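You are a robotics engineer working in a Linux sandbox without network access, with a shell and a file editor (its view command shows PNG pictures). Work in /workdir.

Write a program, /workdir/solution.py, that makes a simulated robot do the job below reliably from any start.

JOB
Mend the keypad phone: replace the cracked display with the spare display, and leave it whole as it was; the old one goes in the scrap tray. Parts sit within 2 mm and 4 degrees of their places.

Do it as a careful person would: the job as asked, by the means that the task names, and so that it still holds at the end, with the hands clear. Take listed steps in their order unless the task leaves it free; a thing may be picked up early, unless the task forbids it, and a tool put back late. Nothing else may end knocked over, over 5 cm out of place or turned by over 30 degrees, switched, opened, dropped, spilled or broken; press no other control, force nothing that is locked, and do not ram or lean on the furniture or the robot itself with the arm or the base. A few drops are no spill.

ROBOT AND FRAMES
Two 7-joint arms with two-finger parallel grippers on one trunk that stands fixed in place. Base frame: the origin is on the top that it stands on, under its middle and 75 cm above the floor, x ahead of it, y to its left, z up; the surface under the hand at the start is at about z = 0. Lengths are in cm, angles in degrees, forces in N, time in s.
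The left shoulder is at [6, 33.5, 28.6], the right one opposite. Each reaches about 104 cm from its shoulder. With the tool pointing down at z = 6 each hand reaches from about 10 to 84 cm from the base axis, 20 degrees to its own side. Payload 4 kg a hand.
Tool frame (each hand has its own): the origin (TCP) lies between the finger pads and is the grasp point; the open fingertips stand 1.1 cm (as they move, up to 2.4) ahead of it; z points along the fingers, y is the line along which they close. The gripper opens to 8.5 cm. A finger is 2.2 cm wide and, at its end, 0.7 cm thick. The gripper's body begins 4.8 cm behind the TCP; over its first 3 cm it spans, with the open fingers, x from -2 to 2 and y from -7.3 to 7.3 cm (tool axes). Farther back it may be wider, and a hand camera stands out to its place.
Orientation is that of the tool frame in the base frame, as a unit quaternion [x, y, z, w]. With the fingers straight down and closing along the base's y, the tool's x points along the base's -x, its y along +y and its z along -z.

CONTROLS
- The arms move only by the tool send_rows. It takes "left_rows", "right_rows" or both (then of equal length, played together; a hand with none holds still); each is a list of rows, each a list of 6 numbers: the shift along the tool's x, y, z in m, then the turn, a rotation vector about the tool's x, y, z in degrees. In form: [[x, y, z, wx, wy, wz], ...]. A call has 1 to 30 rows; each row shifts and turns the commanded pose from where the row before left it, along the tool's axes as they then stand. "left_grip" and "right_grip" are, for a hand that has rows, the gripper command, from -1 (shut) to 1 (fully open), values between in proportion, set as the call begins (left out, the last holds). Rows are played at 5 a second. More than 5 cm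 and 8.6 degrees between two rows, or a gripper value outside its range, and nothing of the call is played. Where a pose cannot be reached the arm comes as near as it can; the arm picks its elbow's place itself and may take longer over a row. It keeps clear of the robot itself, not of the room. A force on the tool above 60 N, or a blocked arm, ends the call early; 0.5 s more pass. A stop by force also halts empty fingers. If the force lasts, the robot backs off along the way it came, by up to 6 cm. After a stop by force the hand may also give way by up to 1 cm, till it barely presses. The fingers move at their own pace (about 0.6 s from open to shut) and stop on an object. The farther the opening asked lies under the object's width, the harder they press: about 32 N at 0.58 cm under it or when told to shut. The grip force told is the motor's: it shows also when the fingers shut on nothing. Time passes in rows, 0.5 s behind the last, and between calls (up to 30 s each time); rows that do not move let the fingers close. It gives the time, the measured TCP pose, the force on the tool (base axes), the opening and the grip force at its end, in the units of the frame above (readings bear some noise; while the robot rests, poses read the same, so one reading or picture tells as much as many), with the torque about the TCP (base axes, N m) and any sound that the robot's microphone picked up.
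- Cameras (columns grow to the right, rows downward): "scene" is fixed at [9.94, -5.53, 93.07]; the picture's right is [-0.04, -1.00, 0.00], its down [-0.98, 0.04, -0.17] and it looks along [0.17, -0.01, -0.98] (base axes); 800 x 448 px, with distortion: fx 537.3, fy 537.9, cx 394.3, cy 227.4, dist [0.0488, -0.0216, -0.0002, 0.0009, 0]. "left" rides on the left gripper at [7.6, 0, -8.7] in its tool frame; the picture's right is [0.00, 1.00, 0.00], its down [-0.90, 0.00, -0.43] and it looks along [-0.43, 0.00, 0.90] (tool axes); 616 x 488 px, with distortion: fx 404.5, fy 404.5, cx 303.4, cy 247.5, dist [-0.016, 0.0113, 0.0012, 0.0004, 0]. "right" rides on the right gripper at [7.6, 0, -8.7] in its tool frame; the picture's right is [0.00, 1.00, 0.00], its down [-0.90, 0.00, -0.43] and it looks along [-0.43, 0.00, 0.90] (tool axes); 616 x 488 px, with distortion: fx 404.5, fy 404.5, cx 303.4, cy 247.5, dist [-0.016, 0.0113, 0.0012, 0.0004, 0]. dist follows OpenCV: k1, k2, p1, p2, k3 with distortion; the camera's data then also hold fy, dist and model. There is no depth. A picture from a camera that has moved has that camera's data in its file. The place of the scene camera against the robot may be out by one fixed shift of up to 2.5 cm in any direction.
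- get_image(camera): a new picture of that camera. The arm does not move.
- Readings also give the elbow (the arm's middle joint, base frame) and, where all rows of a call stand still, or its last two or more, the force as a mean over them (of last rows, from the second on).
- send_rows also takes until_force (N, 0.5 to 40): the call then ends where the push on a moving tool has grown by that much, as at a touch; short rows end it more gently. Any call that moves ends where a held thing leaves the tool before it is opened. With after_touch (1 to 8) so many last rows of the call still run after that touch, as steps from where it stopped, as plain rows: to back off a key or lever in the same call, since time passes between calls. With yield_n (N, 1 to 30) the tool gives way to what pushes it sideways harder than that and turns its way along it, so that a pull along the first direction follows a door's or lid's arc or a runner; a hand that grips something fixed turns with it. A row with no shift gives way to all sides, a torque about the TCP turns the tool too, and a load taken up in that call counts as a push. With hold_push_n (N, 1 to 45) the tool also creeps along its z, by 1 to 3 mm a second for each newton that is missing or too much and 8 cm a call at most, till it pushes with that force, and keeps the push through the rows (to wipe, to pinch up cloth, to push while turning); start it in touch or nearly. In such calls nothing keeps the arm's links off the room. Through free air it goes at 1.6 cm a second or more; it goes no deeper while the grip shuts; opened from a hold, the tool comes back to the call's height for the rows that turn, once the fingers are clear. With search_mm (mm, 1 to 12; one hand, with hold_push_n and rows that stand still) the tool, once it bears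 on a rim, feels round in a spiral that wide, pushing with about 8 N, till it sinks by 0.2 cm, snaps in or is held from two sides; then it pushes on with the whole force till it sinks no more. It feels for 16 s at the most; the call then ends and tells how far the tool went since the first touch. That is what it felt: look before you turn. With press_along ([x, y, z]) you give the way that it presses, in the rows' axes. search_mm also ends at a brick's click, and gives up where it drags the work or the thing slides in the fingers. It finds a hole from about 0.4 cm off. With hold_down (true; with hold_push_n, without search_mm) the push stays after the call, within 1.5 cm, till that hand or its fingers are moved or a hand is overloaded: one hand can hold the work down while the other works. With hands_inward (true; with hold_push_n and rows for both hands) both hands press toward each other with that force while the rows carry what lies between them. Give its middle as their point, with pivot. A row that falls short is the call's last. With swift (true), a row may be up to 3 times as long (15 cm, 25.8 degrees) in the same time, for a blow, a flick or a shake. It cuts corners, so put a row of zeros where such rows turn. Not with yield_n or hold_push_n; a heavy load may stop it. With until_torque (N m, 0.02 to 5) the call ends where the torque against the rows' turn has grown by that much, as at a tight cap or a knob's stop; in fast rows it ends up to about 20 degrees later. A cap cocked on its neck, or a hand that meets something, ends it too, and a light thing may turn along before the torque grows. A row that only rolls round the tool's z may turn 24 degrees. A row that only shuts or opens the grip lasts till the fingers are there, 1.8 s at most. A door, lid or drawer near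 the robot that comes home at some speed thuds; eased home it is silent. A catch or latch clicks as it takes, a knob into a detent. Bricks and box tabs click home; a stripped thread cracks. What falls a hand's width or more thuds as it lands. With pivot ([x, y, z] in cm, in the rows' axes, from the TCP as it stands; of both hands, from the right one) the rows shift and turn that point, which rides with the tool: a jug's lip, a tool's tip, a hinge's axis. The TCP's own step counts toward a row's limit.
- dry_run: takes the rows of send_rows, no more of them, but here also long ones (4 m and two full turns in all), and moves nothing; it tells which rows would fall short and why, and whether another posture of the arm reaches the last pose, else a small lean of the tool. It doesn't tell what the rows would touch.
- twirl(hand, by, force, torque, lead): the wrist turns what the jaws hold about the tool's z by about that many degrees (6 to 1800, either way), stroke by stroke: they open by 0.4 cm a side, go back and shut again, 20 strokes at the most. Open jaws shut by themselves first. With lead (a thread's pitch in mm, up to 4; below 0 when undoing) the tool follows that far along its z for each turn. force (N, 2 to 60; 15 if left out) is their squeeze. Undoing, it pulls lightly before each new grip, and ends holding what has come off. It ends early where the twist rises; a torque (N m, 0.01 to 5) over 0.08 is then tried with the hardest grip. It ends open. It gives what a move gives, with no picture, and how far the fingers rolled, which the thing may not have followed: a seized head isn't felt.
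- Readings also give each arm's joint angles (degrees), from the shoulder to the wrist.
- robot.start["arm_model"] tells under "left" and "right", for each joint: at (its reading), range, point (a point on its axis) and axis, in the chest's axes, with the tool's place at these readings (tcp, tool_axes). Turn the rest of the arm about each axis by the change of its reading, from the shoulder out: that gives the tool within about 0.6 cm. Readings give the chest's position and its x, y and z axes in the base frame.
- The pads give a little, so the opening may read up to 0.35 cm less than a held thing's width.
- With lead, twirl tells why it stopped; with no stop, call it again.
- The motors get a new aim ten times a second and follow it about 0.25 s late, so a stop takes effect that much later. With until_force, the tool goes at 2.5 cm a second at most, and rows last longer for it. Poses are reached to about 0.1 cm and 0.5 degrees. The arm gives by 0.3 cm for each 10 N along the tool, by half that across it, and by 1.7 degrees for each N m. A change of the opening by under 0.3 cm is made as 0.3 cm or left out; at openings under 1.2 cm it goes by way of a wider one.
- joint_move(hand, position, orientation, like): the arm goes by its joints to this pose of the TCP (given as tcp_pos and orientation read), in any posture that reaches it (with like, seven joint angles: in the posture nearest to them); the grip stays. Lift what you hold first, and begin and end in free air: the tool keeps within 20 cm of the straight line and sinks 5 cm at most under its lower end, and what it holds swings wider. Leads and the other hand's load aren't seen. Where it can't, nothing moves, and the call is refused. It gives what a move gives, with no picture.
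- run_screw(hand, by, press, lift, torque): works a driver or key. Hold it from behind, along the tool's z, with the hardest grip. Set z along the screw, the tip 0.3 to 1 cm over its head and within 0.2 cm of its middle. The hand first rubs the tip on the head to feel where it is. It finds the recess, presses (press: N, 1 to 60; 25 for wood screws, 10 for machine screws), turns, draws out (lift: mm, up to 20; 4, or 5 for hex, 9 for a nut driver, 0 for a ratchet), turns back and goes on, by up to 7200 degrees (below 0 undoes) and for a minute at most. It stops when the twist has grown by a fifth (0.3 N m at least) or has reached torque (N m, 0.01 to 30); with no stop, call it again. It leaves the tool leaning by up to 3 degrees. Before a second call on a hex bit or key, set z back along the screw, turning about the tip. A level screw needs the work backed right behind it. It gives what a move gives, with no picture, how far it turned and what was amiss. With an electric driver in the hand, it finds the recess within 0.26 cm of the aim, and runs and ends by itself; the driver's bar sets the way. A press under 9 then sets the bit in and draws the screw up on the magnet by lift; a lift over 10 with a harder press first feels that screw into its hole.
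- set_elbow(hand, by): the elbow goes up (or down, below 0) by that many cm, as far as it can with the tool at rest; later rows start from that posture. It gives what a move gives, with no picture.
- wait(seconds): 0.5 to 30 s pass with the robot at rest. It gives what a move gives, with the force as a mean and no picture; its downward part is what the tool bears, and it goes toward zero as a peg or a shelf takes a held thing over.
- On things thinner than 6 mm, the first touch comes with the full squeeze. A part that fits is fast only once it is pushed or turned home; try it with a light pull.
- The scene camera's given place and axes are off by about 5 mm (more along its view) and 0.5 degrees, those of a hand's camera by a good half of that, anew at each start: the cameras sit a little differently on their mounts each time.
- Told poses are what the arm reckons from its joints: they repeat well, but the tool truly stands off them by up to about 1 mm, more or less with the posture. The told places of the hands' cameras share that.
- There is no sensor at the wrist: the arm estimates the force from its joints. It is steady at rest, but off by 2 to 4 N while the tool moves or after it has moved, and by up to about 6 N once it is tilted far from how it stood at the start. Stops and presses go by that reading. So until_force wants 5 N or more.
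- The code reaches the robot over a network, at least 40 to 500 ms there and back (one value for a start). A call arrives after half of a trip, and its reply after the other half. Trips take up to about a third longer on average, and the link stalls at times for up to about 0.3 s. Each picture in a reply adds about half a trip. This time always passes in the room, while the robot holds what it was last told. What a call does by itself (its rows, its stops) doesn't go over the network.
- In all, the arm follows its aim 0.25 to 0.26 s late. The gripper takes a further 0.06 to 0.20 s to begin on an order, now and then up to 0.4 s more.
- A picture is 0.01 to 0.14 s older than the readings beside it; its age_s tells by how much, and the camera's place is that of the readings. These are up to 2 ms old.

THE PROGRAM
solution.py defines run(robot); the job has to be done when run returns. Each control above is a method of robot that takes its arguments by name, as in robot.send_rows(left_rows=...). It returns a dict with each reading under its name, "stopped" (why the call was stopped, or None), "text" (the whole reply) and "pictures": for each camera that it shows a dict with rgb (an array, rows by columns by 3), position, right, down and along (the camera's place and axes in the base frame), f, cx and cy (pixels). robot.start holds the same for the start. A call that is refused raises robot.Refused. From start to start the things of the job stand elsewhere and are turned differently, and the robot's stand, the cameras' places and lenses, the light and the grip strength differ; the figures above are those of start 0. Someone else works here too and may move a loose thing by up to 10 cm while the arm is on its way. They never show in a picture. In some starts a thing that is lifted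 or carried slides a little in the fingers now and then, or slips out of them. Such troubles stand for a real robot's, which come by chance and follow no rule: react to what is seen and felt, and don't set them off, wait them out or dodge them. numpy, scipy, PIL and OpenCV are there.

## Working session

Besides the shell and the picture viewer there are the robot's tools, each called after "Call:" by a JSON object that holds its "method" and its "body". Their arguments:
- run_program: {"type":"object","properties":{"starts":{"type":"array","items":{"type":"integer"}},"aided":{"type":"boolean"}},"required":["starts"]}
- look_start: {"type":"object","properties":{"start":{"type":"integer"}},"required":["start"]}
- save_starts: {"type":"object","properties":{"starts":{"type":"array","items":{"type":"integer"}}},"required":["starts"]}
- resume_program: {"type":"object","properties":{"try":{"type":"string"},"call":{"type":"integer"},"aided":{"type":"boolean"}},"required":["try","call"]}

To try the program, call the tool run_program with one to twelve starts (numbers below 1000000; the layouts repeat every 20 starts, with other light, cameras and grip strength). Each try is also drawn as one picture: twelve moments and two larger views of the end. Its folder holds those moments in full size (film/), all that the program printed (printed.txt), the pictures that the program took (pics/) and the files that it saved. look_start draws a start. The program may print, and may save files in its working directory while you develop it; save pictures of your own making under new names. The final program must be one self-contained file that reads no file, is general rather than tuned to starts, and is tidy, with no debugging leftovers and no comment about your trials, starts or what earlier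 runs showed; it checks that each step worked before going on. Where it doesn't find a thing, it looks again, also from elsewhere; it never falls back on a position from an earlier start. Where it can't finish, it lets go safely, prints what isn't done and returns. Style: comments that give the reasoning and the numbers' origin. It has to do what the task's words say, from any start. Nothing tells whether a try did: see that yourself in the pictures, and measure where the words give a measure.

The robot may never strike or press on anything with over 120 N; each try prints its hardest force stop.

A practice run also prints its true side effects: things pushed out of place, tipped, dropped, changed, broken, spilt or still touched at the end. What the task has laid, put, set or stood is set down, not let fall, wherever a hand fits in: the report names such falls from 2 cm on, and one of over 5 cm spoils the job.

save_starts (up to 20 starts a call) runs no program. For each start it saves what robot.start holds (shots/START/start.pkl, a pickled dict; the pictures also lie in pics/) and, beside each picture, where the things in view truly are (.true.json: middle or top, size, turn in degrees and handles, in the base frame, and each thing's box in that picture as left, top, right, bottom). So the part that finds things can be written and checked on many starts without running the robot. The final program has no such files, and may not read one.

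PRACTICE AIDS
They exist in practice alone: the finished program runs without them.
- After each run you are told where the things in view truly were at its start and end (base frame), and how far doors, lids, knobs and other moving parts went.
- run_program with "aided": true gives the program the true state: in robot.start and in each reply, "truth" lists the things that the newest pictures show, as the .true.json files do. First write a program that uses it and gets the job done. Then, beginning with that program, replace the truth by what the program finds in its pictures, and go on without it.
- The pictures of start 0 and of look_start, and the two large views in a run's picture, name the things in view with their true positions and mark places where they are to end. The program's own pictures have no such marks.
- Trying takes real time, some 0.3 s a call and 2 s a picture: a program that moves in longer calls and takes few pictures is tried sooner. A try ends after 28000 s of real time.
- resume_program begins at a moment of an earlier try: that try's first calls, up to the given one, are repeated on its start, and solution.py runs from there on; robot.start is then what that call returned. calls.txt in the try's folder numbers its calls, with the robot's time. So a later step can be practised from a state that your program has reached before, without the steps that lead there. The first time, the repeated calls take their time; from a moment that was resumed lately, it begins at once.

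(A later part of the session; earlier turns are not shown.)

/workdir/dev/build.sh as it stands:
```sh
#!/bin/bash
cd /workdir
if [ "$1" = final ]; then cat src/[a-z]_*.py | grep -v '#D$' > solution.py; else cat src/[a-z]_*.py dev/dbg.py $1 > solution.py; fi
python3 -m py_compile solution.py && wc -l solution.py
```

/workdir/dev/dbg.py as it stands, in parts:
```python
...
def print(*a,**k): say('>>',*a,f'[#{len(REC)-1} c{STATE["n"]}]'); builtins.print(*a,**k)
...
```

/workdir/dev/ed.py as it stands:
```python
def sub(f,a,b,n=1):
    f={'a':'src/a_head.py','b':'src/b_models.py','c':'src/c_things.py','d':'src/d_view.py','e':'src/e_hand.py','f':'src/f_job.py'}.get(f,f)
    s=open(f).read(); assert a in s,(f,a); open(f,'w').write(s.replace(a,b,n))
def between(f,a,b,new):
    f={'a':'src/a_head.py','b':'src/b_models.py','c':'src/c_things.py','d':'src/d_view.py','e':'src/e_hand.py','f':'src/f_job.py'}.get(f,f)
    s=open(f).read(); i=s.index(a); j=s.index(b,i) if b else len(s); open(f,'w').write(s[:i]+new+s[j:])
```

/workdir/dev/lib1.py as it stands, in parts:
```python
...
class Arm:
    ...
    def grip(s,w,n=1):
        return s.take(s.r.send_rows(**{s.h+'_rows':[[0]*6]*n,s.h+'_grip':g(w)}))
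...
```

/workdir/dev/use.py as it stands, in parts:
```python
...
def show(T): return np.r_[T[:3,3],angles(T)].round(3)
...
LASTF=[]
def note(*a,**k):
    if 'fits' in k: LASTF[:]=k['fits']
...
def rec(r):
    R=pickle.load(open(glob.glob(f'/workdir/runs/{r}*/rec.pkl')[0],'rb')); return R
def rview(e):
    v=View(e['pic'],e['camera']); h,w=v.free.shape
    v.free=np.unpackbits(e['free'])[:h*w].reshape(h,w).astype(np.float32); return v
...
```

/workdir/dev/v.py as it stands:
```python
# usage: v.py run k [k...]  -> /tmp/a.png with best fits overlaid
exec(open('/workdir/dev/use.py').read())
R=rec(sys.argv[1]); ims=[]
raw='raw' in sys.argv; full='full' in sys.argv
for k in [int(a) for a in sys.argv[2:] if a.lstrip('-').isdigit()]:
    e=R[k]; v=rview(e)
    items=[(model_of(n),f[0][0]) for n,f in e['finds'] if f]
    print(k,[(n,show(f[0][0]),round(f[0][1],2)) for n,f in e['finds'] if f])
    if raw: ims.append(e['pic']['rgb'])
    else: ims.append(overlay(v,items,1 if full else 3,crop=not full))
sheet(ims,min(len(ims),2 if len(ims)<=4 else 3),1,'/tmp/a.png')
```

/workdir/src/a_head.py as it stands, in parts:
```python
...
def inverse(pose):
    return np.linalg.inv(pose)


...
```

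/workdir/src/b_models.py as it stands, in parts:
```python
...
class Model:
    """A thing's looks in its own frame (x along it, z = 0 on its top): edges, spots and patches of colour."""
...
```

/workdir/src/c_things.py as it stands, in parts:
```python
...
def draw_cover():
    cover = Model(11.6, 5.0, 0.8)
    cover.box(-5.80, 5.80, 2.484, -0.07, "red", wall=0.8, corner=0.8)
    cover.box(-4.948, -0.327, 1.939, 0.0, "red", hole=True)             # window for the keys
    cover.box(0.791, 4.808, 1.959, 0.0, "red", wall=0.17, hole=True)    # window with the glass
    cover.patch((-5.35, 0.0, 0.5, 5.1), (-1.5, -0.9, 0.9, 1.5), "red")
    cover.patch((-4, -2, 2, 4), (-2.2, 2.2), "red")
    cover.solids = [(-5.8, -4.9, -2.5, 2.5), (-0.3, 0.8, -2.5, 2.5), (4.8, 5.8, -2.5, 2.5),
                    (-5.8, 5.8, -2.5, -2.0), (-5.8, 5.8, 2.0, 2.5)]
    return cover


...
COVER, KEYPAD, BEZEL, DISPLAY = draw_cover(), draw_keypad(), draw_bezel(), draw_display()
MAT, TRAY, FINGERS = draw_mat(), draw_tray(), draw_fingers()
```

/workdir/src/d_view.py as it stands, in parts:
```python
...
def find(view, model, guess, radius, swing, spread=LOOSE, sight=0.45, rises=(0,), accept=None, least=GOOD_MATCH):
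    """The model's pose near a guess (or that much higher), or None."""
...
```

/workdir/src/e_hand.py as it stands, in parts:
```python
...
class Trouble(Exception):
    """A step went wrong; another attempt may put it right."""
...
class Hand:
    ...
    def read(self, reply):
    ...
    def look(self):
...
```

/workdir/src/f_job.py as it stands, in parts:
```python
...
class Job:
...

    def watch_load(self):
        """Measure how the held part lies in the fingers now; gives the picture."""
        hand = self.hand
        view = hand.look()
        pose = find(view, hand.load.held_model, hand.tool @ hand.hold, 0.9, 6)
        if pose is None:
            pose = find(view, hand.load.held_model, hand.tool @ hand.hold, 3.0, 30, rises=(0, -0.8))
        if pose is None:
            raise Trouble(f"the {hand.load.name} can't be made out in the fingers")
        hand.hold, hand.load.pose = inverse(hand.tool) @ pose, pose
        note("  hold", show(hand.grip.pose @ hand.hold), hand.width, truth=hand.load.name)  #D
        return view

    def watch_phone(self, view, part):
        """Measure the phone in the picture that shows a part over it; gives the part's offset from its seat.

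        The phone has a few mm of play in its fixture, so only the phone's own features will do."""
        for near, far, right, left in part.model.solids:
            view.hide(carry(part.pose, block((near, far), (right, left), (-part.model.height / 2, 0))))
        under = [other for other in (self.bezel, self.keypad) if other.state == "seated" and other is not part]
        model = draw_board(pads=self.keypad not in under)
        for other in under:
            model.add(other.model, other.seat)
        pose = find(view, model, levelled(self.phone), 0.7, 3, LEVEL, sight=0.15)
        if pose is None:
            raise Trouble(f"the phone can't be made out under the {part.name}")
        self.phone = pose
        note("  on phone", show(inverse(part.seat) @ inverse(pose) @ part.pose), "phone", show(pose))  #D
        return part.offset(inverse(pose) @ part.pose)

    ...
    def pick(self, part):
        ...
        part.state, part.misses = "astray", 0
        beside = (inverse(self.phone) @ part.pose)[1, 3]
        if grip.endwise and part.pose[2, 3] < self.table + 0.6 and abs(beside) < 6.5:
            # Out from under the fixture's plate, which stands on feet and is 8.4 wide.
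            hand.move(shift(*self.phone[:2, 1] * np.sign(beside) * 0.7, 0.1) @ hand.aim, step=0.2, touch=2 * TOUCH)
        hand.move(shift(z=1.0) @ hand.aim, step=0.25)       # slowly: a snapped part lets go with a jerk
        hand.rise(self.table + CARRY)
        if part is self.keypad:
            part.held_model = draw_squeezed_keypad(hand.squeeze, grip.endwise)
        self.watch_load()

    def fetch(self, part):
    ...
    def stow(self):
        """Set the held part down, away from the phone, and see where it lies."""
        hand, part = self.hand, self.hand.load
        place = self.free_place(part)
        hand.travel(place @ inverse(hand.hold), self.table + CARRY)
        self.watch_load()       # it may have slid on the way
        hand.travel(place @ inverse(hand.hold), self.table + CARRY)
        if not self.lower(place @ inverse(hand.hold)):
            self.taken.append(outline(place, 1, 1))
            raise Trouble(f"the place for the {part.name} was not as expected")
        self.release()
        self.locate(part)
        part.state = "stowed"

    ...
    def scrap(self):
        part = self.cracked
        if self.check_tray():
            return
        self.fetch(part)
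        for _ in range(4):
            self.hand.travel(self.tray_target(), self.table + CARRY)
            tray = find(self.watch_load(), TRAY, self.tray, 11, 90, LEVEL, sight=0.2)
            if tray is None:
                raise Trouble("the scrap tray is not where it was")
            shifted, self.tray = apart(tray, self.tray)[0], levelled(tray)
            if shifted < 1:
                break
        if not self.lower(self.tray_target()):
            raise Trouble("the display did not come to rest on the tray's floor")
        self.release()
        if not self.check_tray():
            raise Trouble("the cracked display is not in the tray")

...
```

```bash
cd /workdir && grep -E "STEP|>>|at grip|gripped|hold|lowered|located|stopped|<|COVER" runs/028_start10/log.txt | cut -c1-170 | sed -n '6,36p;/STEP fit the cover/,+40p' | head -90
```

```text
STEP fit the spare display [call 9 t 198.5]
  located spare display [ 19.51   14.756   1.364   0.055   0.226 -31.058] TRUE [19.6, 14.8, 1.3] -31 t0
  at grip 1 0 0 [-0.016  0.044 -0.031  0.1    0.056  0.02 ] False [0.1 0.8 1.9]
  gripped 4.42 23.2 [0.2 0.7 1.7]
  hold [   0.002   -0.017    0.06     1.667   -0.899 -179.986] 4.42 TRUE [19.5, 14.9, 3.7] -31 t1
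  hold [  0.001  -0.017   0.06   -1.78    0.86  179.982] 4.42 TRUE [23.7, 23.5, 3.7] -31 t1
  lowered True [-0.012  0.053 -0.168  0.179  0.141 -0.014] [1.2 0.1 3. ]
  located spare display [ 23.675  23.517   0.649  -0.271   0.387 -31.246] TRUE [23.7, 23.5, 0.5] -31 t0
>> fit the spare display: the spare display needs a new grip [#10 c37]
STEP fit the spare display [call 37 t 242.0]
  located spare display [ 23.664  23.482   0.627   0.006   0.621 -31.158] TRUE [23.7, 23.5, 0.5] -31 t0
  at grip 0 0 0 [ 0.049 -0.043 -0.033  0.141  0.08  -0.054] False [ 1.  -1.2  1.3]
  gripped 3.58 23.9 [ 0.7 -1.2  1.3]
  hold [ 0.055 -0.006 -0.037 -0.406  0.137 -0.045] 3.58 TRUE [23.7, 23.5, 3.6] -31 t0
>> fit the spare display: the spare display slipped out of the fingers [#12 c46]
STEP fit the spare display [call 46 t 252.3]
  located spare display [ 29.185   3.161   1.258  32.029  -4.1   -13.336] TRUE [29.2, 3.3, 1.1] -14 t32
  located spare display [ 29.222   3.158   1.262  32.134  -4.086 -13.288] TRUE [29.2, 3.3, 1.1] -14 t32
  at grip 1 0 0.12 [ 0.001 -0.015  0.129 -0.071  0.214  0.147] False [-0.8  0.7 -1.1]
  gripped 4.42 23.8 [-0.6  0.8 -1.1]
  hold [ 0.007  0.103  0.121 -0.685  0.13   0.525] 4.42 TRUE [29.3, 3.4, 4.5] -13 t31
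  hold [ 0.005  0.105  0.114 -0.681  0.091  0.475] 4.42 TRUE [24.9, -13.1, 3.6] 0 t0
  lowered True [ 0.012 -0.044 -0.151 -0.011 -0.211  0.084] [-0.7  1.3 -0.3]
  located spare display [ 25.013 -13.083   0.339   0.017  -0.259  -0.704] TRUE [24.9, -13.1, 0.2] -1 t0
>> fit the spare display: the spare display needs a new grip [#18 c73]
STEP put the cracked display in the scrap tray [call 73 t 290.4]
STEP fit the spare display [call 78 t 295.1]
  located spare display [ 25.001 -13.056   0.336   0.114  -0.187  -0.68 ] TRUE [24.9, -13.1, 0.2] -1 t0
  at grip 0 0 0 [ 0.05  -0.035 -0.034  0.115 -0.001  0.122] False [-1.4  2.1  0.5]
  gripped 3.58 23.3 [-0.6  1.8  0.3]
  hold [ 0.044 -0.006  0.013  0.067 -0.664 -0.285] 3.58 TRUE [25.0, -13.0, 3.6] -1 t0
STEP fit the cover [call 145 t 369.0]
    #42 c147 COVER ['0.72/1.00', '0.71/1.00', '0.71/1.00']
  located cover [ 32.277  18.724   1.789  -0.193  -0.193 -30.363] TRUE [32.3, 18.7, 1.4] -30 t0
  at grip 1 0 0 [ 0.005 -0.012 -0.051 -0.051  0.251 -0.094] False [ 0.7  0.9 -0.9]
  gripped 0.51 27.7 [ 0.5  1.3 -1.1]
    #43 c155 COVER []
    #43 c155 COVER ['0.48/0.49', '0.32/0.45', '0.21/0.48']
>> fit the cover: the cover can't be made out in the fingers [#43 c155]
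STEP fit the cover [call 155 t 382.3]
    #44 c158 COVER []
    #44 c158 COVER ['0.40/0.48', '0.18/0.45', '0.02/0.53']
>> fit the cover: the cover can't be made out in the fingers [#44 c158]
STEP fit the cover [call 158 t 385.7]
    #45 c161 COVER []
    #45 c161 COVER ['0.57/0.49', '0.24/0.46', '0.02/0.54']
>> fit the cover: the cover can't be made out in the fingers [#45 c161]
STEP fit the keypad [call 161 t 388.8]
    #46 c164 COVER []
    #46 c164 COVER ['0.56/0.49', '0.39/0.46', '0.23/0.46']
>> fit the keypad: the cover can't be made out in the fingers [#46 c164]
STEP fit the keypad [call 164 t 392.1]
    #47 c167 COVER ['0.48/0.49', '0.44/0.46']
    #47 c167 COVER ['0.48/0.49', '0.24/0.46', '0.01/0.55']
>> fit the keypad: the cover can't be made out in the fingers [#47 c167]
STEP fit the keypad [call 167 t 395.3]
    #48 c170 COVER []
    #48 c170 COVER ['0.45/0.49', '0.31/0.46', '0.26/0.46']
>> fit the keypad: the cover can't be made out in the fingers [#48 c170]
STEP fit the bezel [call 170 t 398.6]
    #49 c173 COVER []
    #49 c173 COVER ['0.48/0.48', '0.37/0.45', '0.20/0.48']
>> fit the bezel: the cover can't be made out in the fingers [#49 c173]
STEP fit the bezel [call 173 t 401.9]
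    #50 c176 COVER ['0.70/0.46', '0.48/0.52']
  hold [ 0.006  0.035  0.113  2.357  0.021 -0.618] 0.51 TRUE [32.0, 18.7, 3.9] -31 t5
  lowered True [-0.033  0.093 -0.141 -0.167 -0.232  0.013] [ 0.2  0.2 -1. ]
    #51 c183 COVER ['0.77/1.00', '0.70/1.00', '0.69/1.00']
  located cover [ 32.124  18.63    1.749  -0.06   -0.545 -30.533] TRUE [32.1, 18.7, 1.4] -30 t0
  located keypad [26.263 -4.962  2.699 -0.152 -0.215  0.005] TRUE [26.2, -5.0, 2.3] 0 t0
  at grip 0 0 0 [-0.037 -0.028 -0.013 -0.115  0.115 -0.339] False [ 0.2 -0.4 -0.4]
  gripped 3.68 22.2 [ 0.6  0.1 -0.6]
STEP fit the cover [call 245 t 474.5]
    #70 c247 COVER ['0.71/1.00', '0.71/1.00', '0.71/1.00']
  located cover [ 32.118  18.645   1.788  -0.145  -0.345 -30.472] TRUE [32.1, 18.7, 1.4] -30 t0
  at grip 0 0 0 [-0.033  0.026 -0.062 -0.03  -0.111  0.018] False [ 0.3  1.6 -1.4]
  gripped 4.99 23.6 [ 0.8  1.4 -1.5]
    #71 c253 COVER ['0.84/0.95', '0.81/0.95', '0.81/0.95']
  hold [-0.053  0.005 -0.039 -0.192 -0.504  0.063] 4.99 TRUE [32.2, 18.8, 3.9] -30 t0
    #72 c255 COVER ['0.93/0.95', '0.93/0.95', '0.92/0.95']
  hold [-0.061  0.002 -0.025 -0.199 -0.379  0.068] 4.99 TRUE [28.8, -5.0, 3.7] 0 t1
    #73 c257 COVER ['0.84/0.95', '0.83/0.95', '0.83/0.95']
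  hold [-0.062  0.002 -0.027 -0.437 -0.343 -0.103] 4.99 TRUE [28.8, -5.0, 3.0] 0 t1
    #74 c260 COVER ['0.89/0.95', '0.85/0.95', '0.85/0.95']
  hold [-0.087 -0.002  0.019 -0.363 -0.392 -0.077] 4.99 TRUE [28.9, -5.0, 2.4] 0 t0
    < heard: snap >
    #75 c266 COVER ['0.86/1.00', '0.83/1.00', '0.73/1.00']
  located cover [28.874 -5.007  2.628 -0.069 -0.239 -0.169] TRUE [28.8, -5.0, 2.2] 0 t0
>> The phone is whole again with the spare display, and the cracked one is in the scrap tray. [#75 c268]
```

```bash
cd /workdir && python3 dev/v.py 028_start10 42 43 45 51 full; grep -h -B1 "located cover" runs/02[1-4]*/log.txt | grep COVER | awk '{print $4}' | cut -c3-6 | sort | tr '\n' ' '
```

```text
42 [('COVER', array([ 32.277,  18.724,   1.789,  -0.193,  -0.193, -30.363]), np.float64(0.72))]
43 [('COVER', array([ 32.725,  18.519,   3.911,   9.758,  -9.988, -32.04 ]), np.float64(0.48))]
45 [('COVER', array([ 32.597,  18.536,   3.877,  10.376, -10.28 , -32.917]), np.float64(0.57))]
51 [('COVER', array([ 32.124,  18.63 ,   1.749,  -0.06 ,  -0.545, -30.533]), np.float64(0.77))]
0.71 0.72 0.72 0.72 0.73 0.73 0.73 0.73 0.73 0.74 0.75 0.76 0.76 0.76 0.77 0.79 0.79 0.79 0.81 0.81 0.81 0.81 0.83 0.83 0.84 0.84 0.86 0.86 0.86 0.87 0.88 0.88 0.89 0.90 0.90 0.90 0.92 0.95 0.95 0.95 0.95 0.95 0.95 0.95 0.95 0.96 0.96 0.96 0.96 0.96 0.96 0.96 0.96 0.96 0.97 0.97 0.97 0.97 0.97 0.98 0.98 0.98 0.98 
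```

View /tmp/a.png

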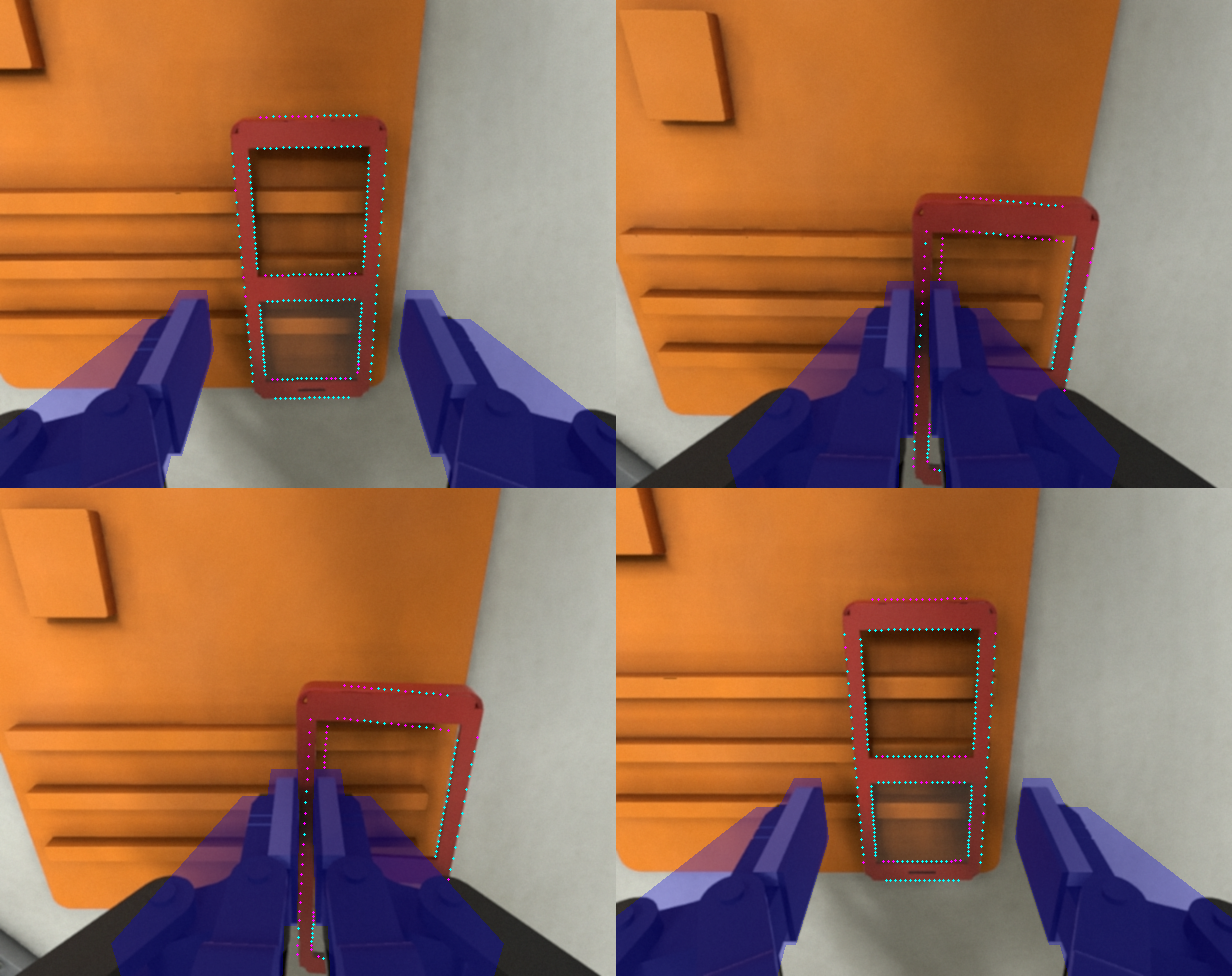

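```bash
cd /workdir && cat > /tmp/e.py <<'EOF'
exec(open('dev/ed.py').read())
between('f','    def watch_load(self):','    def watch_phone','''    def watch_load(self, needed=True):
        """Measure how the held part lies in the fingers now; gives the picture."""
        hand, part = self.hand, self.hand.load
        view = hand.look()
        part.pose = hand.tool @ hand.hold
        pose = find(view, part.held_model, part.pose, 0.9, 6, sight=0.35)
        if pose is None:
            pose = find(view, part.held_model, part.pose, 3.0, 30, rises=(0, -0.8))
        if pose is not None:
            hand.hold, part.pose = inverse(hand.tool) @ pose, pose
        elif needed:        # setting it down by touch can do without
            raise Trouble(f"the {part.name} can't be made out in the fingers")
        note("  hold", show(hand.grip.pose @ hand.hold), hand.width, "UNSEEN" * (pose is None), truth=part.name)  #D
        return view

''')
sub('f','''grip.endwise)
        self.watch_load()
''','''grip.endwise)
        self.watch_load(needed=False)
''')
sub('f','self.watch_load()       # it may have slid on the way','self.watch_load(needed=False)       # it may have slid on the way')
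sub('f','find(self.watch_load(), TRAY','find(self.watch_load(needed=False), TRAY')
sub('c','cover = Model(11.6, 5.0, 0.8)','cover = Model(11.6, 5.0, 0.8, slack=2)')
EOF
python3 /tmp/e.py && dev/build.sh && cat > dev/i3.py <<'EOF'
exec(open('/workdir/dev/use.py').read())
R=rec('028_start10')
for k in (42,51,70):
    f=R[k]['finds'][0][1][0]; p=find(rview(R[k]),COVER,f[0],2,15); print(k,round(f[1],2),[(round(x.match,2)) for x in LASTF[:4]])
hold=inverse(R[50]['tool'])@R[50]['finds'][0][1][0][0]
for k in range(43,51):
    p=find(rview(R[k]),COVER,R[k]['tool']@hold,.9,6,sight=.35); print(k,[(round(x.match,2),round(x.sight,2)) for x in LASTF[:3]],show(inverse(hold)@inverse(R[k]['tool'])@LASTF[0].pose))
EOF
python3 dev/i3.py
```

```text
1226 solution.py
42 0.72 [np.float64(0.84), np.float64(0.84), np.float64(0.74), np.float64(0.1)]
51 0.77 [np.float64(0.84), np.float64(0.8), np.float64(0.8), np.float64(0.28)]
70 0.71 [np.float64(0.77), np.float64(0.77), np.float64(0.75), np.float64(0.23)]
43 [(np.float64(0.92), np.float64(0.44)), (np.float64(0.92), np.float64(0.44)), (np.float64(0.9), np.float64(0.44))] [-0.006 -0.047  0.027  2.005 -0.239  0.564]
44 [(np.float64(0.92), np.float64(0.44)), (np.float64(0.92), np.float64(0.44)), (np.float64(0.92), np.float64(0.44))] [-0.003 -0.046  0.03   2.228 -0.19   0.527]
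45 [(np.float64(0.92), np.float64(0.43)), (np.float64(0.92), np.float64(0.43)), (np.float64(0.91), np.float64(0.44))] [-0.006 -0.046  0.034  2.196 -0.222  0.566]
46 [(np.float64(0.92), np.float64(0.44)), (np.float64(0.92), np.float64(0.44)), (np.float64(0.92), np.float64(0.44))] [-0.007 -0.047  0.035  2.151 -0.189  0.555]
47 [(np.float64(0.92), np.float64(0.43)), (np.float64(0.92), np.float64(0.43)), (np.float64(0.91), np.float64(0.44))] [-0.007 -0.045  0.032  2.019 -0.206  0.557]
48 [(np.float64(0.9), np.float64(0.44)), (np.float64(0.9), np.float64(0.44)), (np.float64(0.9), np.float64(0.44))] [-0.006 -0.045  0.03   2.1   -0.205  0.583]
49 [(np.float64(0.92), np.float64(0.43)), (np.float64(0.92), np.float64(0.43)), (np.float64(0.92), np.float64(0.43))] [-0.006 -0.044  0.031  1.951 -0.237  0.548]
50 [(np.float64(0.92), np.float64(0.44)), (np.float64(0.92), np.float64(0.44)), (np.float64(0.92), np.float64(0.44))] [-0.015 -0.043  0.045  1.74  -0.044  0.501]
```

Call:
{"method": "run_program", "body": {"starts": [44,46,47,49,52,54,56,57,58,50,43,45], "aided": true}}

```text
start 44: the program ran to its end; ended at 292 s after 212 calls; force stops 0; side effects: none; picture: runs/029_start44/film.png
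truly, at the start (base frame, cm): spare display middle [19.0, 9.1, 1.3], turned -90.0 degrees; keypad middle [26.2, -5.0, 2.3], turned -90.0 degrees; display bezel middle [31.3, -5.0, 2.2], turned -90.0 degrees; phone cover middle [28.8, -5.0, 2.2], turned -90.0 degrees; cracked display middle [31.5, -5.0, 2.2], turned -90.0 degrees; scrap top [21.2, -19.0, 0.4], turned -103.0 degrees; leaflet middle [57.6, 1.8, 13.3], turned -90.0 degrees; parts mat middle [24.5, 13.6, 0.6], turned -90.0 degrees; keypad phone middle [28.8, -5.0, 1.5], turned -90.0 degrees
truly, at the end (base frame, cm): spare display middle [31.5, -5.0, 2.2], turned -89.0 degrees; keypad middle [26.3, -5.0, 2.3], turned -90.0 degrees; display bezel middle [31.3, -5.0, 2.2], turned -90.0 degrees; phone cover middle [28.8, -5.0, 2.2], turned -90.0 degrees; cracked display middle [21.9, -18.1, 0.6], turned -126.0 degrees; scrap top [21.2, -19.0, 0.4], turned -103.0 degrees; parts mat middle [24.5, 13.6, 0.6], turned -90.0 degrees; keypad phone middle [28.8, -5.0, 1.5], turned -90.0 degrees; leaflet middle [57.6, 1.8, 13.3], turned -90.0 degrees; scrap tray middle [21.2, -19.0, 1.1], turned -103.0 degrees
put the cracked display in the scrap tray: the cracked display slipped out of the fingers
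fit the bezel: the bezel slipped out of the fingers
fit the bezel: the bezel needs a new grip
The phone is whole again with the spare display, and the cracked one is in the scrap tray.
END calls 212 pictures 60 t 291.9

start 46: the program ran to its end; ended at 223 s after 185 calls; force stops 0; side effects: none; picture: runs/029_start46/film.png
truly, at the start (base frame, cm): spare display middle [20.4, 11.8, 1.3], turned -115.0 degrees; keypad middle [21.2, -5.0, 2.3], turned -90.0 degrees; display bezel middle [26.3, -5.0, 2.2], turned -90.0 degrees; phone cover middle [23.8, -5.0, 2.2], turned -90.0 degrees; cracked display middle [26.5, -5.0, 2.2], turned -90.0 degrees; scrap top [23.3, -16.3, 0.4], turned 104.0 degrees; leaflet middle [53.6, -1.7, 13.3], turned -86.0 degrees; parts mat middle [27.3, 13.5, 0.6], turned -115.0 degrees; keypad phone middle [23.8, -5.0, 1.5], turned -90.0 degrees; scrap tray middle [23.3, -16.3, 1.1], turned 104.0 degrees
truly, at the end (base frame, cm): spare display middle [26.5, -5.0, 2.2], turned -90.0 degrees; keypad middle [21.3, -5.0, 2.3], turned -90.0 degrees; display bezel middle [26.3, -5.0, 2.2], turned -90.0 degrees; phone cover middle [23.8, -5.0, 2.2], turned -90.0 degrees; cracked display middle [23.4, -16.4, 0.6], turned -125.0 degrees; scrap top [23.3, -16.3, 0.4], turned 104.0 degrees; parts mat middle [27.3, 13.5, 0.6], turned -115.0 degrees; keypad phone middle [23.8, -5.0, 1.5], turned -90.0 degrees; leaflet middle [53.6, -1.7, 13.3], turned -86.0 degrees; scrap tray middle [23.3, -16.3, 1.1], turned 104.0 degrees
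The phone is whole again with the spare display, and the cracked one is in the scrap tray.
END calls 185 pictures 53 t 223.1

start 47: the program ran to its end; ended at 259 s after 191 calls; force stops 0; side effects: none; picture: runs/029_start47/film.png
truly, at the start (base frame, cm): spare display middle [25.3, 6.3, 1.3], turned -92.0 degrees; keypad middle [26.2, -5.0, 2.3], turned -90.0 degrees; display bezel middle [31.3, -5.0, 2.2], turned -90.0 degrees; phone cover middle [28.8, -5.0, 2.2], turned -90.0 degrees; cracked display middle [31.5, -5.0, 2.2], turned -90.0 degrees; scrap top [21.5, -19.6, 0.4], turned -55.0 degrees; leaflet middle [56.7, -7.2, 13.3], turned -84.0 degrees; parts mat middle [30.9, 10.7, 0.6], turned -92.0 degrees; scrap tray middle [21.5, -19.6, 1.1], turned -55.0 degrees
truly, at the end (base frame, cm): spare display middle [31.5, -5.0, 2.2], turned -90.0 degrees; keypad middle [26.3, -5.0, 2.3], turned -90.0 degrees; display bezel middle [31.3, -5.0, 2.2], turned -90.0 degrees; phone cover middle [28.8, -5.0, 2.2], turned -90.0 degrees; cracked display middle [21.7, -19.3, 0.6], turned -128.0 degrees; scrap top [21.5, -19.6, 0.4], turned -55.0 degrees; parts mat middle [30.9, 10.7, 0.6], turned -92.0 degrees; keypad phone middle [28.8, -5.0, 1.5], turned -90.0 degrees; leaflet middle [56.7, -7.2, 13.3], turned -84.0 degrees; scrap tray middle [21.5, -19.6, 1.1], turned -55.0 degrees
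put the cracked display in the scrap tray: the cracked display slipped out of the fingers
The phone is whole again with the spare display, and the cracked one is in the scrap tray.
END calls 191 pictures 55 t 258.9

start 49: the program ran to its end; ended at 268 s after 190 calls; force stops 0; side effects: none; picture: runs/029_start49/film.png
truly, at the start (base frame, cm): spare display middle [19.7, 5.2, 1.3], turned -86.0 degrees; keypad middle [26.2, -5.0, 2.3], turned -90.0 degrees; display bezel middle [31.3, -5.0, 2.2], turned -90.0 degrees; phone cover middle [28.8, -5.0, 2.2], turned -90.0 degrees; cracked display middle [31.5, -5.0, 2.2], turned -90.0 degrees; scrap top [22.9, -24.6, 0.4], turned -97.0 degrees; leaflet middle [55.3, -13.6, 13.3], turned -93.0 degrees; scrap tray middle [22.9, -24.6, 1.1], turned -97.0 degrees; keypad phone middle [28.8, -5.0, 1.5], turned -90.0 degrees; parts mat middle [24.9, 10.0, 0.6], turned -86.0 degrees
truly, at the end (base frame, cm): spare display middle [31.5, -5.0, 2.2], turned -90.0 degrees; keypad middle [26.3, -5.0, 2.3], turned -90.0 degrees; display bezel middle [31.3, -5.0, 2.2], turned -90.0 degrees; phone cover middle [28.8, -5.0, 2.2], turned -90.0 degrees; cracked display middle [23.2, -24.7, 0.6], turned -127.0 degrees; scrap top [22.9, -24.7, 0.4], turned -97.0 degrees; parts mat middle [24.9, 10.0, 0.6], turned -86.0 degrees; keypad phone middle [28.8, -5.0, 1.5], turned -90.0 degrees; leaflet middle [55.3, -13.6, 13.3], turned -93.0 degrees; scrap tray middle [22.9, -24.7, 1.1], turned -97.0 degrees
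The phone is whole again with the spare display, and the cracked one is in the scrap tray.
END calls 190 pictures 55 t 268.0

start 52: the program ran to its end; ended at 245 s after 185 calls; force stops 0; side effects: none; picture: runs/029_start52/film.png
truly, at the start (base frame, cm): spare display middle [24.3, 8.2, 1.3], turned -78.0 degrees; keypad middle [26.2, -5.0, 2.3], turned -90.0 degrees; display bezel middle [31.3, -5.0, 2.2], turned -90.0 degrees; phone cover middle [28.8, -5.0, 2.2], turned -90.0 degrees; cracked display middle [31.5, -5.0, 2.2], turned -90.0 degrees; scrap top [24.2, -19.3, 0.4], turned -115.0 degrees; leaflet middle [56.2, -7.3, 13.3], turned -87.0 degrees; parts mat middle [28.7, 13.8, 0.6], turned -78.0 degrees; keypad phone middle [28.8, -5.0, 1.5], turned -90.0 degrees; scrap tray middle [24.2, -19.3, 1.1], turned -115.0 degrees; shield can middle [44.5, 47.2, 1.2], turned -90.0 degrees
truly, at the end (base frame, cm): spare display middle [31.5, -5.0, 2.2], turned -90.0 degrees; keypad middle [26.3, -5.0, 2.3], turned -90.0 degrees; display bezel middle [31.3, -5.0, 2.2], turned -90.0 degrees; phone cover middle [28.8, -5.0, 2.2], turned -90.0 degrees; cracked display middle [24.3, -19.3, 0.6], turned -125.0 degrees; scrap top [24.2, -19.3, 0.4], turned -115.0 degrees; parts mat middle [28.7, 13.8, 0.6], turned -78.0 degrees; keypad phone middle [28.8, -5.0, 1.5], turned -90.0 degrees; leaflet middle [56.2, -7.3, 13.3], turned -87.0 degrees; scrap tray middle [24.2, -19.3, 1.1], turned -115.0 degrees
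The phone is whole again with the spare display, and the cracked one is in the scrap tray.
END calls 185 pictures 53 t 244.6

start 54: the program ran to its end; ended at 265 s after 204 calls; force stops 0; side effects: none; picture: runs/029_start54/film.png
truly, at the start (base frame, cm): spare display middle [22.2, 7.4, 1.3], turned -97.0 degrees; keypad middle [26.2, -5.0, 2.3], turned -90.0 degrees; display bezel middle [31.3, -5.0, 2.2], turned -90.0 degrees; phone cover middle [28.8, -5.0, 2.2], turned -90.0 degrees; cracked display middle [31.5, -5.0, 2.2], turned -90.0 degrees; scrap top [21.9, -22.9, 0.4], turned -100.0 degrees; leaflet middle [56.2, -8.4, 13.3], turned -91.0 degrees; parts mat middle [28.2, 11.2, 0.6], turned -97.0 degrees; keypad phone middle [28.8, -5.0, 1.5], turned -90.0 degrees; scrap tray middle [21.9, -22.9, 1.1], turned -100.0 degrees; shield can middle [44.5, 47.2, 1.2], turned -90.0 degrees
truly, at the end (base frame, cm): spare display middle [31.5, -5.1, 2.2], turned -90.0 degrees; keypad middle [26.2, -5.1, 2.4], turned -90.0 degrees; display bezel middle [31.2, -5.1, 2.2], turned -90.0 degrees; phone cover middle [28.8, -5.1, 2.2], turned -90.0 degrees; cracked display middle [22.1, -23.0, 0.6], turned -127.0 degrees; scrap top [21.9, -22.9, 0.4], turned -100.0 degrees; parts mat middle [28.2, 11.2, 0.6], turned -97.0 degrees; keypad phone middle [28.8, -5.1, 1.5], turned -90.0 degrees; leaflet middle [56.2, -8.4, 13.3], turned -91.0 degrees; scrap tray middle [21.9, -22.9, 1.1], turned -100.0 degrees
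take off the cover: the cover slipped out of the fingers
The phone is whole again with the spare display, and the cracked one is in the scrap tray.
END calls 204 pictures 59 t 264.6

start 56: the program ran to its end; ended at 413 s after 301 calls; force stops 0; side effects: none; picture: runs/029_start56/film.png
truly, at the start (base frame, cm): spare display middle [28.6, 11.5, 1.3], turned -90.0 degrees; keypad middle [26.2, -5.0, 2.3], turned -90.0 degrees; display bezel middle [31.3, -5.0, 2.2], turned -90.0 degrees; phone cover middle [28.8, -5.0, 2.2], turned -90.0 degrees; cracked display middle [31.5, -5.0, 2.2], turned -90.0 degrees; scrap top [33.6, -24.5, 0.4], turned -101.0 degrees; leaflet middle [59.6, -14.0, 13.3], turned -93.0 degrees; parts mat middle [34.1, 15.9, 0.6], turned -90.0 degrees; scrap tray middle [33.6, -24.5, 1.1], turned -101.0 degrees; keypad phone middle [28.8, -5.0, 1.5], turned -90.0 degrees
truly, at the end (base frame, cm): spare display middle [31.5, -5.0, 2.2], turned -90.0 degrees; keypad middle [26.3, -5.0, 2.3], turned -90.0 degrees; display bezel middle [31.3, -5.0, 2.2], turned -90.0 degrees; phone cover middle [28.8, -5.0, 2.2], turned -90.0 degrees; cracked display middle [33.1, -24.5, 0.6], turned -116.0 degrees; scrap top [33.6, -24.5, 0.4], turned -101.0 degrees; parts mat middle [34.1, 15.8, 0.6], turned -90.0 degrees; keypad phone middle [28.8, -5.0, 1.5], turned -90.0 degrees; leaflet middle [59.6, -14.0, 13.3], turned -93.0 degrees; scrap tray middle [33.6, -24.5, 1.1], turned -101.0 degrees
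take off the keypad: the fingers closed badly on the keypad
put the cracked display in the scrap tray: the cracked display slipped out of the fingers
put the cracked display in the scrap tray: the cracked display slipped out of the fingers
fit the spare display: the fingers closed badly on the spare display
fit the spare display: the spare display slipped out of the fingers
fit the cover: the cover slipped out of the fingers
fit the cover: the cover slipped out of the fingers
fit the cover: a finger landed on something beside the cover
fit the keypad: the cover slipped out of the fingers
The phone is whole again with the spare display, and the cracked one is in the scrap tray.
END calls 301 pictures 79 t 413.2

start 57: the program ran to its end; ended at 241 s after 201 calls; force stops 0; side effects: none; picture: runs/029_start57/film.png
truly, at the start (base frame, cm): spare display middle [27.2, 11.0, 1.3], turned -106.0 degrees; keypad middle [26.2, -5.0, 2.3], turned -90.0 degrees; display bezel middle [31.3, -5.0, 2.2], turned -90.0 degrees; phone cover middle [28.8, -5.0, 2.2], turned -90.0 degrees; cracked display middle [31.5, -5.0, 2.2], turned -90.0 degrees; scrap top [23.2, -27.5, 0.4], turned -69.0 degrees; leaflet middle [58.1, -10.1, 13.3], turned -87.0 degrees; scrap tray middle [23.2, -27.5, 1.1], turned -69.0 degrees; parts mat middle [33.7, 13.9, 0.6], turned -106.0 degrees
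truly, at the end (base frame, cm): spare display middle [31.6, -5.1, 2.2], turned -90.0 degrees; keypad middle [26.3, -5.1, 2.4], turned -90.0 degrees; display bezel middle [31.3, -5.1, 2.2], turned -90.0 degrees; phone cover middle [28.8, -5.1, 2.2], turned -90.0 degrees; cracked display middle [23.2, -27.5, 0.6], turned -127.0 degrees; scrap top [23.2, -27.5, 0.4], turned -69.0 degrees; parts mat middle [33.7, 13.9, 0.6], turned -106.0 degrees; keypad phone middle [28.8, -5.1, 1.5], turned -90.0 degrees; leaflet middle [58.1, -10.1, 13.3], turned -87.0 degrees; scrap tray middle [23.2, -27.5, 1.1], turned -69.0 degrees
take off the bezel: the bezel slipped out of the fingers
The phone is whole again with the spare display, and the cracked one is in the scrap tray.
END calls 201 pictures 58 t 241.2

start 58: the program ran to its end; ended at 274 s after 231 calls; force stops 0; side effects: none; picture: runs/029_start58/film.png
truly, at the start (base frame, cm): spare display middle [21.6, 10.6, 1.3], turned -81.0 degrees; keypad middle [26.2, -5.0, 2.3], turned -90.0 degrees; display bezel middle [31.3, -5.0, 2.2], turned -90.0 degrees; phone cover middle [28.8, -5.0, 2.2], turned -90.0 degrees; cracked display middle [31.5, -5.0, 2.2], turned -90.0 degrees; scrap top [21.8, -25.4, 0.4], turned -72.0 degrees; leaflet middle [57.6, 0.2, 13.3], turned -85.0 degrees; parts mat middle [26.3, 15.9, 0.6], turned -81.0 degrees; keypad phone middle [28.8, -5.0, 1.5], turned -90.0 degrees; scrap tray middle [21.8, -25.4, 1.1], turned -72.0 degrees
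truly, at the end (base frame, cm): spare display middle [31.5, -5.0, 2.2], turned -89.0 degrees; keypad middle [26.3, -5.0, 2.3], turned -90.0 degrees; display bezel middle [31.3, -5.1, 2.2], turned -90.0 degrees; phone cover middle [28.8, -5.0, 2.2], turned -90.0 degrees; cracked display middle [21.9, -27.6, 0.6], turned -128.0 degrees; scrap top [21.8, -27.6, 0.4], turned -77.0 degrees; parts mat middle [26.3, 15.9, 0.6], turned -81.0 degrees; keypad phone middle [28.8, -5.0, 1.5], turned -90.0 degrees; leaflet middle [57.6, 0.2, 13.3], turned -85.0 degrees
put the cracked display in the scrap tray: the cracked display slipped out of the fingers
put the cracked display in the scrap tray: a finger landed on something beside the cracked display
  !! MOVED scrap tray [21.8, -25.4, 1.1] [21.8, -27.6, 1.1] -77.0
fit the spare display: the spare display is not down on its seat
The phone is whole again with the spare display, and the cracked one is in the scrap tray.
END calls 231 pictures 68 t 273.8

start 50: the program ran to its end; ended at 273 s after 207 calls; force stops 0; side effects: none; picture: runs/029_start50/film.png
truly, at the start (base frame, cm): spare display middle [19.6, 14.8, 1.3], turned -121.0 degrees; keypad middle [26.2, -5.0, 2.3], turned -90.0 degrees; display bezel middle [31.3, -5.0, 2.2], turned -90.0 degrees; phone cover middle [28.8, -5.0, 2.2], turned -90.0 degrees; cracked display middle [31.5, -5.0, 2.2], turned -90.0 degrees; scrap top [34.1, -21.2, 0.4], turned -109.0 degrees; leaflet middle [57.2, -12.4, 13.3], turned -94.0 degrees; scrap tray middle [34.1, -21.2, 1.1], turned -109.0 degrees; parts mat middle [26.6, 15.8, 0.6], turned -121.0 degrees; keypad phone middle [28.8, -5.0, 1.5], turned -90.0 degrees; shield can middle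 [44.5, 47.2, 1.2], turned -90.0 degrees
truly, at the end (base frame, cm): spare display middle [31.5, -5.0, 2.2], turned -90.0 degrees; keypad middle [26.3, -5.0, 2.3], turned -90.0 degrees; display bezel middle [31.3, -5.0, 2.2], turned -90.0 degrees; phone cover middle [28.8, -5.0, 2.2], turned -90.0 degrees; cracked display middle [34.2, -21.2, 0.6], turned -121.0 degrees; scrap top [34.1, -21.2, 0.4], turned -109.0 degrees; parts mat middle [26.6, 15.8, 0.6], turned -121.0 degrees; keypad phone middle [28.8, -5.0, 1.5], turned -90.0 degrees; leaflet middle [57.2, -12.4, 13.3], turned -94.0 degrees; scrap tray middle [34.1, -21.2, 1.1], turned -109.0 degrees
fit the keypad: the keypad slipped out of the fingers
The phone is whole again with the spare display, and the cracked one is in the scrap tray.
END calls 207 pictures 58 t 272.6

start 43: the program ran to its end; ended at 217 s after 182 calls; force stops 0; side effects: none; picture: runs/029_start43/film.png
truly, at the start (base frame, cm): spare display middle [24.4, 11.6, 1.3], turned -93.0 degrees; keypad middle [26.2, -5.0, 2.3], turned -90.0 degrees; display bezel middle [31.3, -5.0, 2.2], turned -90.0 degrees; phone cover middle [28.8, -5.0, 2.2], turned -90.0 degrees; cracked display middle [31.5, -5.0, 2.2], turned -90.0 degrees; scrap top [17.2, -18.3, 0.4], turned -65.0 degrees; leaflet middle [55.1, -7.4, 13.3], turned -90.0 degrees; parts mat middle [30.1, 15.8, 0.6], turned -93.0 degrees; keypad phone middle [28.8, -5.0, 1.5], turned -90.0 degrees; scrap tray middle [17.2, -18.3, 1.1], turned -65.0 degrees
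truly, at the end (base frame, cm): spare display middle [31.5, -5.0, 2.2], turned -90.0 degrees; keypad middle [26.2, -5.0, 2.3], turned -90.0 degrees; display bezel middle [31.3, -5.0, 2.2], turned -90.0 degrees; phone cover middle [28.8, -5.0, 2.2], turned -90.0 degrees; cracked display middle [17.3, -18.4, 0.6], turned -129.0 degrees; scrap top [17.2, -18.3, 0.4], turned -65.0 degrees; parts mat middle [30.1, 15.8, 0.6], turned -93.0 degrees; keypad phone middle [28.8, -5.0, 1.5], turned -90.0 degrees; leaflet middle [55.1, -7.4, 13.3], turned -90.0 degrees; scrap tray middle [17.2, -18.3, 1.1], turned -65.0 degrees
The phone is whole again with the spare display, and the cracked one is in the scrap tray.
END calls 182 pictures 52 t 217.4

start 45: the program ran to its end; ended at 323 s after 266 calls; force stops 0; side effects: none; picture: runs/029_start45/film.png
truly, at the start (base frame, cm): spare display middle [20.8, 6.7, 1.3], turned -73.0 degrees; keypad middle [26.2, -5.0, 2.3], turned -90.0 degrees; display bezel middle [31.3, -5.0, 2.2], turned -90.0 degrees; phone cover middle [28.8, -5.0, 2.2], turned -90.0 degrees; cracked display middle [31.5, -5.0, 2.2], turned -90.0 degrees; scrap top [36.4, -19.7, 0.4], turned -91.0 degrees; scrap tray middle [36.4, -19.7, 1.1], turned -91.0 degrees; leaflet middle [55.9, -7.6, 13.3], turned -88.0 degrees; keypad phone middle [28.8, -5.0, 1.5], turned -90.0 degrees; parts mat middle [24.8, 12.6, 0.6], turned -73.0 degrees
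truly, at the end (base frame, cm): spare display middle [31.6, -5.0, 2.2], turned -90.0 degrees; keypad middle [26.3, -5.0, 2.3], turned -90.0 degrees; display bezel middle [31.3, -5.0, 2.2], turned -90.0 degrees; phone cover middle [28.8, -5.0, 2.2], turned -90.0 degrees; cracked display middle [36.5, -19.7, 0.6], turned -120.0 degrees; scrap top [36.4, -19.7, 0.4], turned -91.0 degrees; parts mat middle [24.7, 12.6, 0.6], turned -73.0 degrees; keypad phone middle [28.8, -5.0, 1.5], turned -90.0 degrees; leaflet middle [55.9, -7.6, 13.3], turned -88.0 degrees; scrap tray middle [36.4, -19.7, 1.1], turned -91.0 degrees
fit the cover: the cover is not down on its seat
fit the cover: the cover is not down on its seat
fit the cover: the cover is not down on its seat
The phone is whole again with the spare display, and the cracked one is in the scrap tray.
END calls 266 pictures 73 t 323.2
```

```bash
cd /workdir && sed -n '/STEP fit the cover/,$p' runs/029_start45/log.txt | grep -E "STEP|>>|TOUCH|CHECK|pushed|pressed|<|on phone|gripped" | cut -c1-150; grep "first heights" runs/029_start45/log.txt
```

```text
STEP fit the cover [call 163 t 185.5]
  gripped 5.0 35.3 [ 0.3 -2.6  1.7]
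  on phone [-0.039 -0.036  1.533  0.134  0.271  0.056] phone [28.845 -5.028  1.928 -0.048  0.102 -0.126]
  on phone [ 0.011  0.034  0.691 -0.143  0.324 -0.017] phone [28.854 -5.022  1.929 -0.084 -0.081 -0.186]
  on phone [-0.024 -0.029  0.16  -0.104 -0.231 -0.016] phone [28.871 -5.036  1.928 -0.1   -0.159 -0.08 ]
  TOUCH cover 0.03 [0.141 0.132 0.188 0.179] True
    < heard: snap >
  pushed [-0.071  0.031  0.03  -0.104 -0.345 -0.016]
  on phone [-0.012 -0.01   0.052  0.251  0.469  0.055] phone [28.854 -4.982  1.916 -0.052 -0.116 -0.074]
  CHECK cover 0.016 [ 0.081  0.089 -0.002  0.005]
  pressed 24 [ 0.012 -0.06   0.031  0.281  0.231 -0.041]
  on phone [-0.023 -0.012  0.063  0.488  0.391  0.079] phone [28.858 -5.013  1.95  -0.061 -0.083 -0.129]
  CHECK cover 0.026 [0.074 0.102 0.007 0.035]
  pressed 32 [ 0.003 -0.053  0.007  0.176  0.084  0.014]
  on phone [-0.019 -0.011  0.055  0.225  0.278  0.081] phone [28.853 -5.002  1.932 -0.069 -0.085 -0.178]
  CHECK cover 0.023 [0.067 0.072 0.022 0.027]
>> fit the cover: the cover is not down on its seat [#54 c193]
STEP fit the cover [call 193 t 226.3]
  on phone [-0.029 -0.014  0.067  0.361  0.319  0.096] phone [28.842 -5.023  1.949 -0.04  -0.102 -0.156]
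  CHECK cover 0.034 [0.077 0.094 0.024 0.041]
  pressed 24 [-0.007 -0.072  0.012 -0.074 -0.242  0.042]
  on phone [-0.034 -0.014  0.072  0.321  0.405  0.12 ] phone [28.861 -5.015  1.934 -0.068 -0.068 -0.11 ]
  CHECK cover 0.04 [0.092 0.106 0.022 0.035]
  pressed 32 [-0.061 -0.042  0.023  0.183  0.068  0.339]
  on phone [-0.019 -0.014  0.054  0.284  0.306  0.099] phone [28.859 -5.007  1.95  -0.094 -0.095 -0.063]
  CHECK cover 0.025 [0.066 0.076 0.016 0.026]
>> fit the cover: the cover is not down on its seat [#57 c205]
STEP fit the cover [call 205 t 244.6]
  on phone [-0.003 -0.013  0.044  0.235  0.469  0.105] phone [28.869 -4.996  1.935 -0.085 -0.108 -0.138]
  CHECK cover 0.024 [ 0.075  0.081 -0.008 -0.002]
  pressed 24 [-0.008 -0.045  0.026  0.084  0.109 -0.092]
  on phone [-0.017 -0.015  0.06   0.294  0.43   0.102] phone [28.847 -5.005  1.941 -0.069 -0.055 -0.158]
  CHECK cover 0.025 [0.084 0.095 0.009 0.02 ]
  pressed 32 [-0.047 -0.086  0.006  0.299 -0.174  0.272]
  on phone [-0.026 -0.015  0.064  0.467  0.349  0.111] phone [28.85  -5.017  1.922 -0.102 -0.061 -0.164]
  CHECK cover 0.031 [0.072 0.098 0.013 0.039]
>> fit the cover: the cover is not down on its seat [#60 c217]
STEP fit the keypad [call 217 t 263.1]
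  gripped 5.0 34.8 [ 1.9 -1.3  1.3]
    < heard: pop >
  on phone [-0.011  0.011 -0.002 -0.284 -0.22  -0.108] phone [28.868 -4.999  1.92   0.023  0.154  0.025]
  CHECK keypad 0.016 [-0.047 -0.05  -0.03  -0.032]
STEP fit the cover [call 239 t 286.2]
  gripped 5.0 34.7 [ 1.5 -1.2 -0.2]
  on phone [-0.102  0.054  1.491 -0.13   0.239 -0.035] phone [28.852 -5.009  1.922 -0.086  0.17   0.084]
  on phone [-0.08   0.05   0.67   0.115  0.349  0.093] phone [28.868 -5.006  1.923 -0.092  0.016  0.076]
  on phone [-0.042 -0.003  0.173 -0.157 -0.201  0.045] phone [28.862 -4.99   1.938 -0.143 -0.144 -0.02 ]
  TOUCH cover 0.044 [0.16  0.146 0.201 0.187] True
    < heard: snap >
  pushed [-0.049 -0.003  0.043 -0.156 -0.316  0.159]
  on phone [-0.023 -0.002  0.052 -0.004  0.238 -0.011] phone [28.871 -4.985  1.938 -0.134 -0.083  0.19 ]
  CHECK cover 0.024 [0.07  0.055 0.033 0.018]
  pressed 24 [-0.021 -0.072  0.013  0.248 -0.147 -0.191]
  on phone [-0.028 -0.003  0.034  0.251  0.147 -0.023] phone [28.842 -5.004  1.947 -0.169 -0.107  0.064]
  CHECK cover 0.029 [0.031 0.038 0.013 0.02 ]
>> The phone is whole again with the spare display, and the cracked one is in the scrap tray. [#72 c266]
  first heights [ 0.007  0.021 -0.005  0.01 ]
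  first heights [0.046 0.028 0.048 0.03 ]
  first heights [-0.019 -0.016 -0.012 -0.009]
  first heights [0.024 0.03  0.016 0.022]
```

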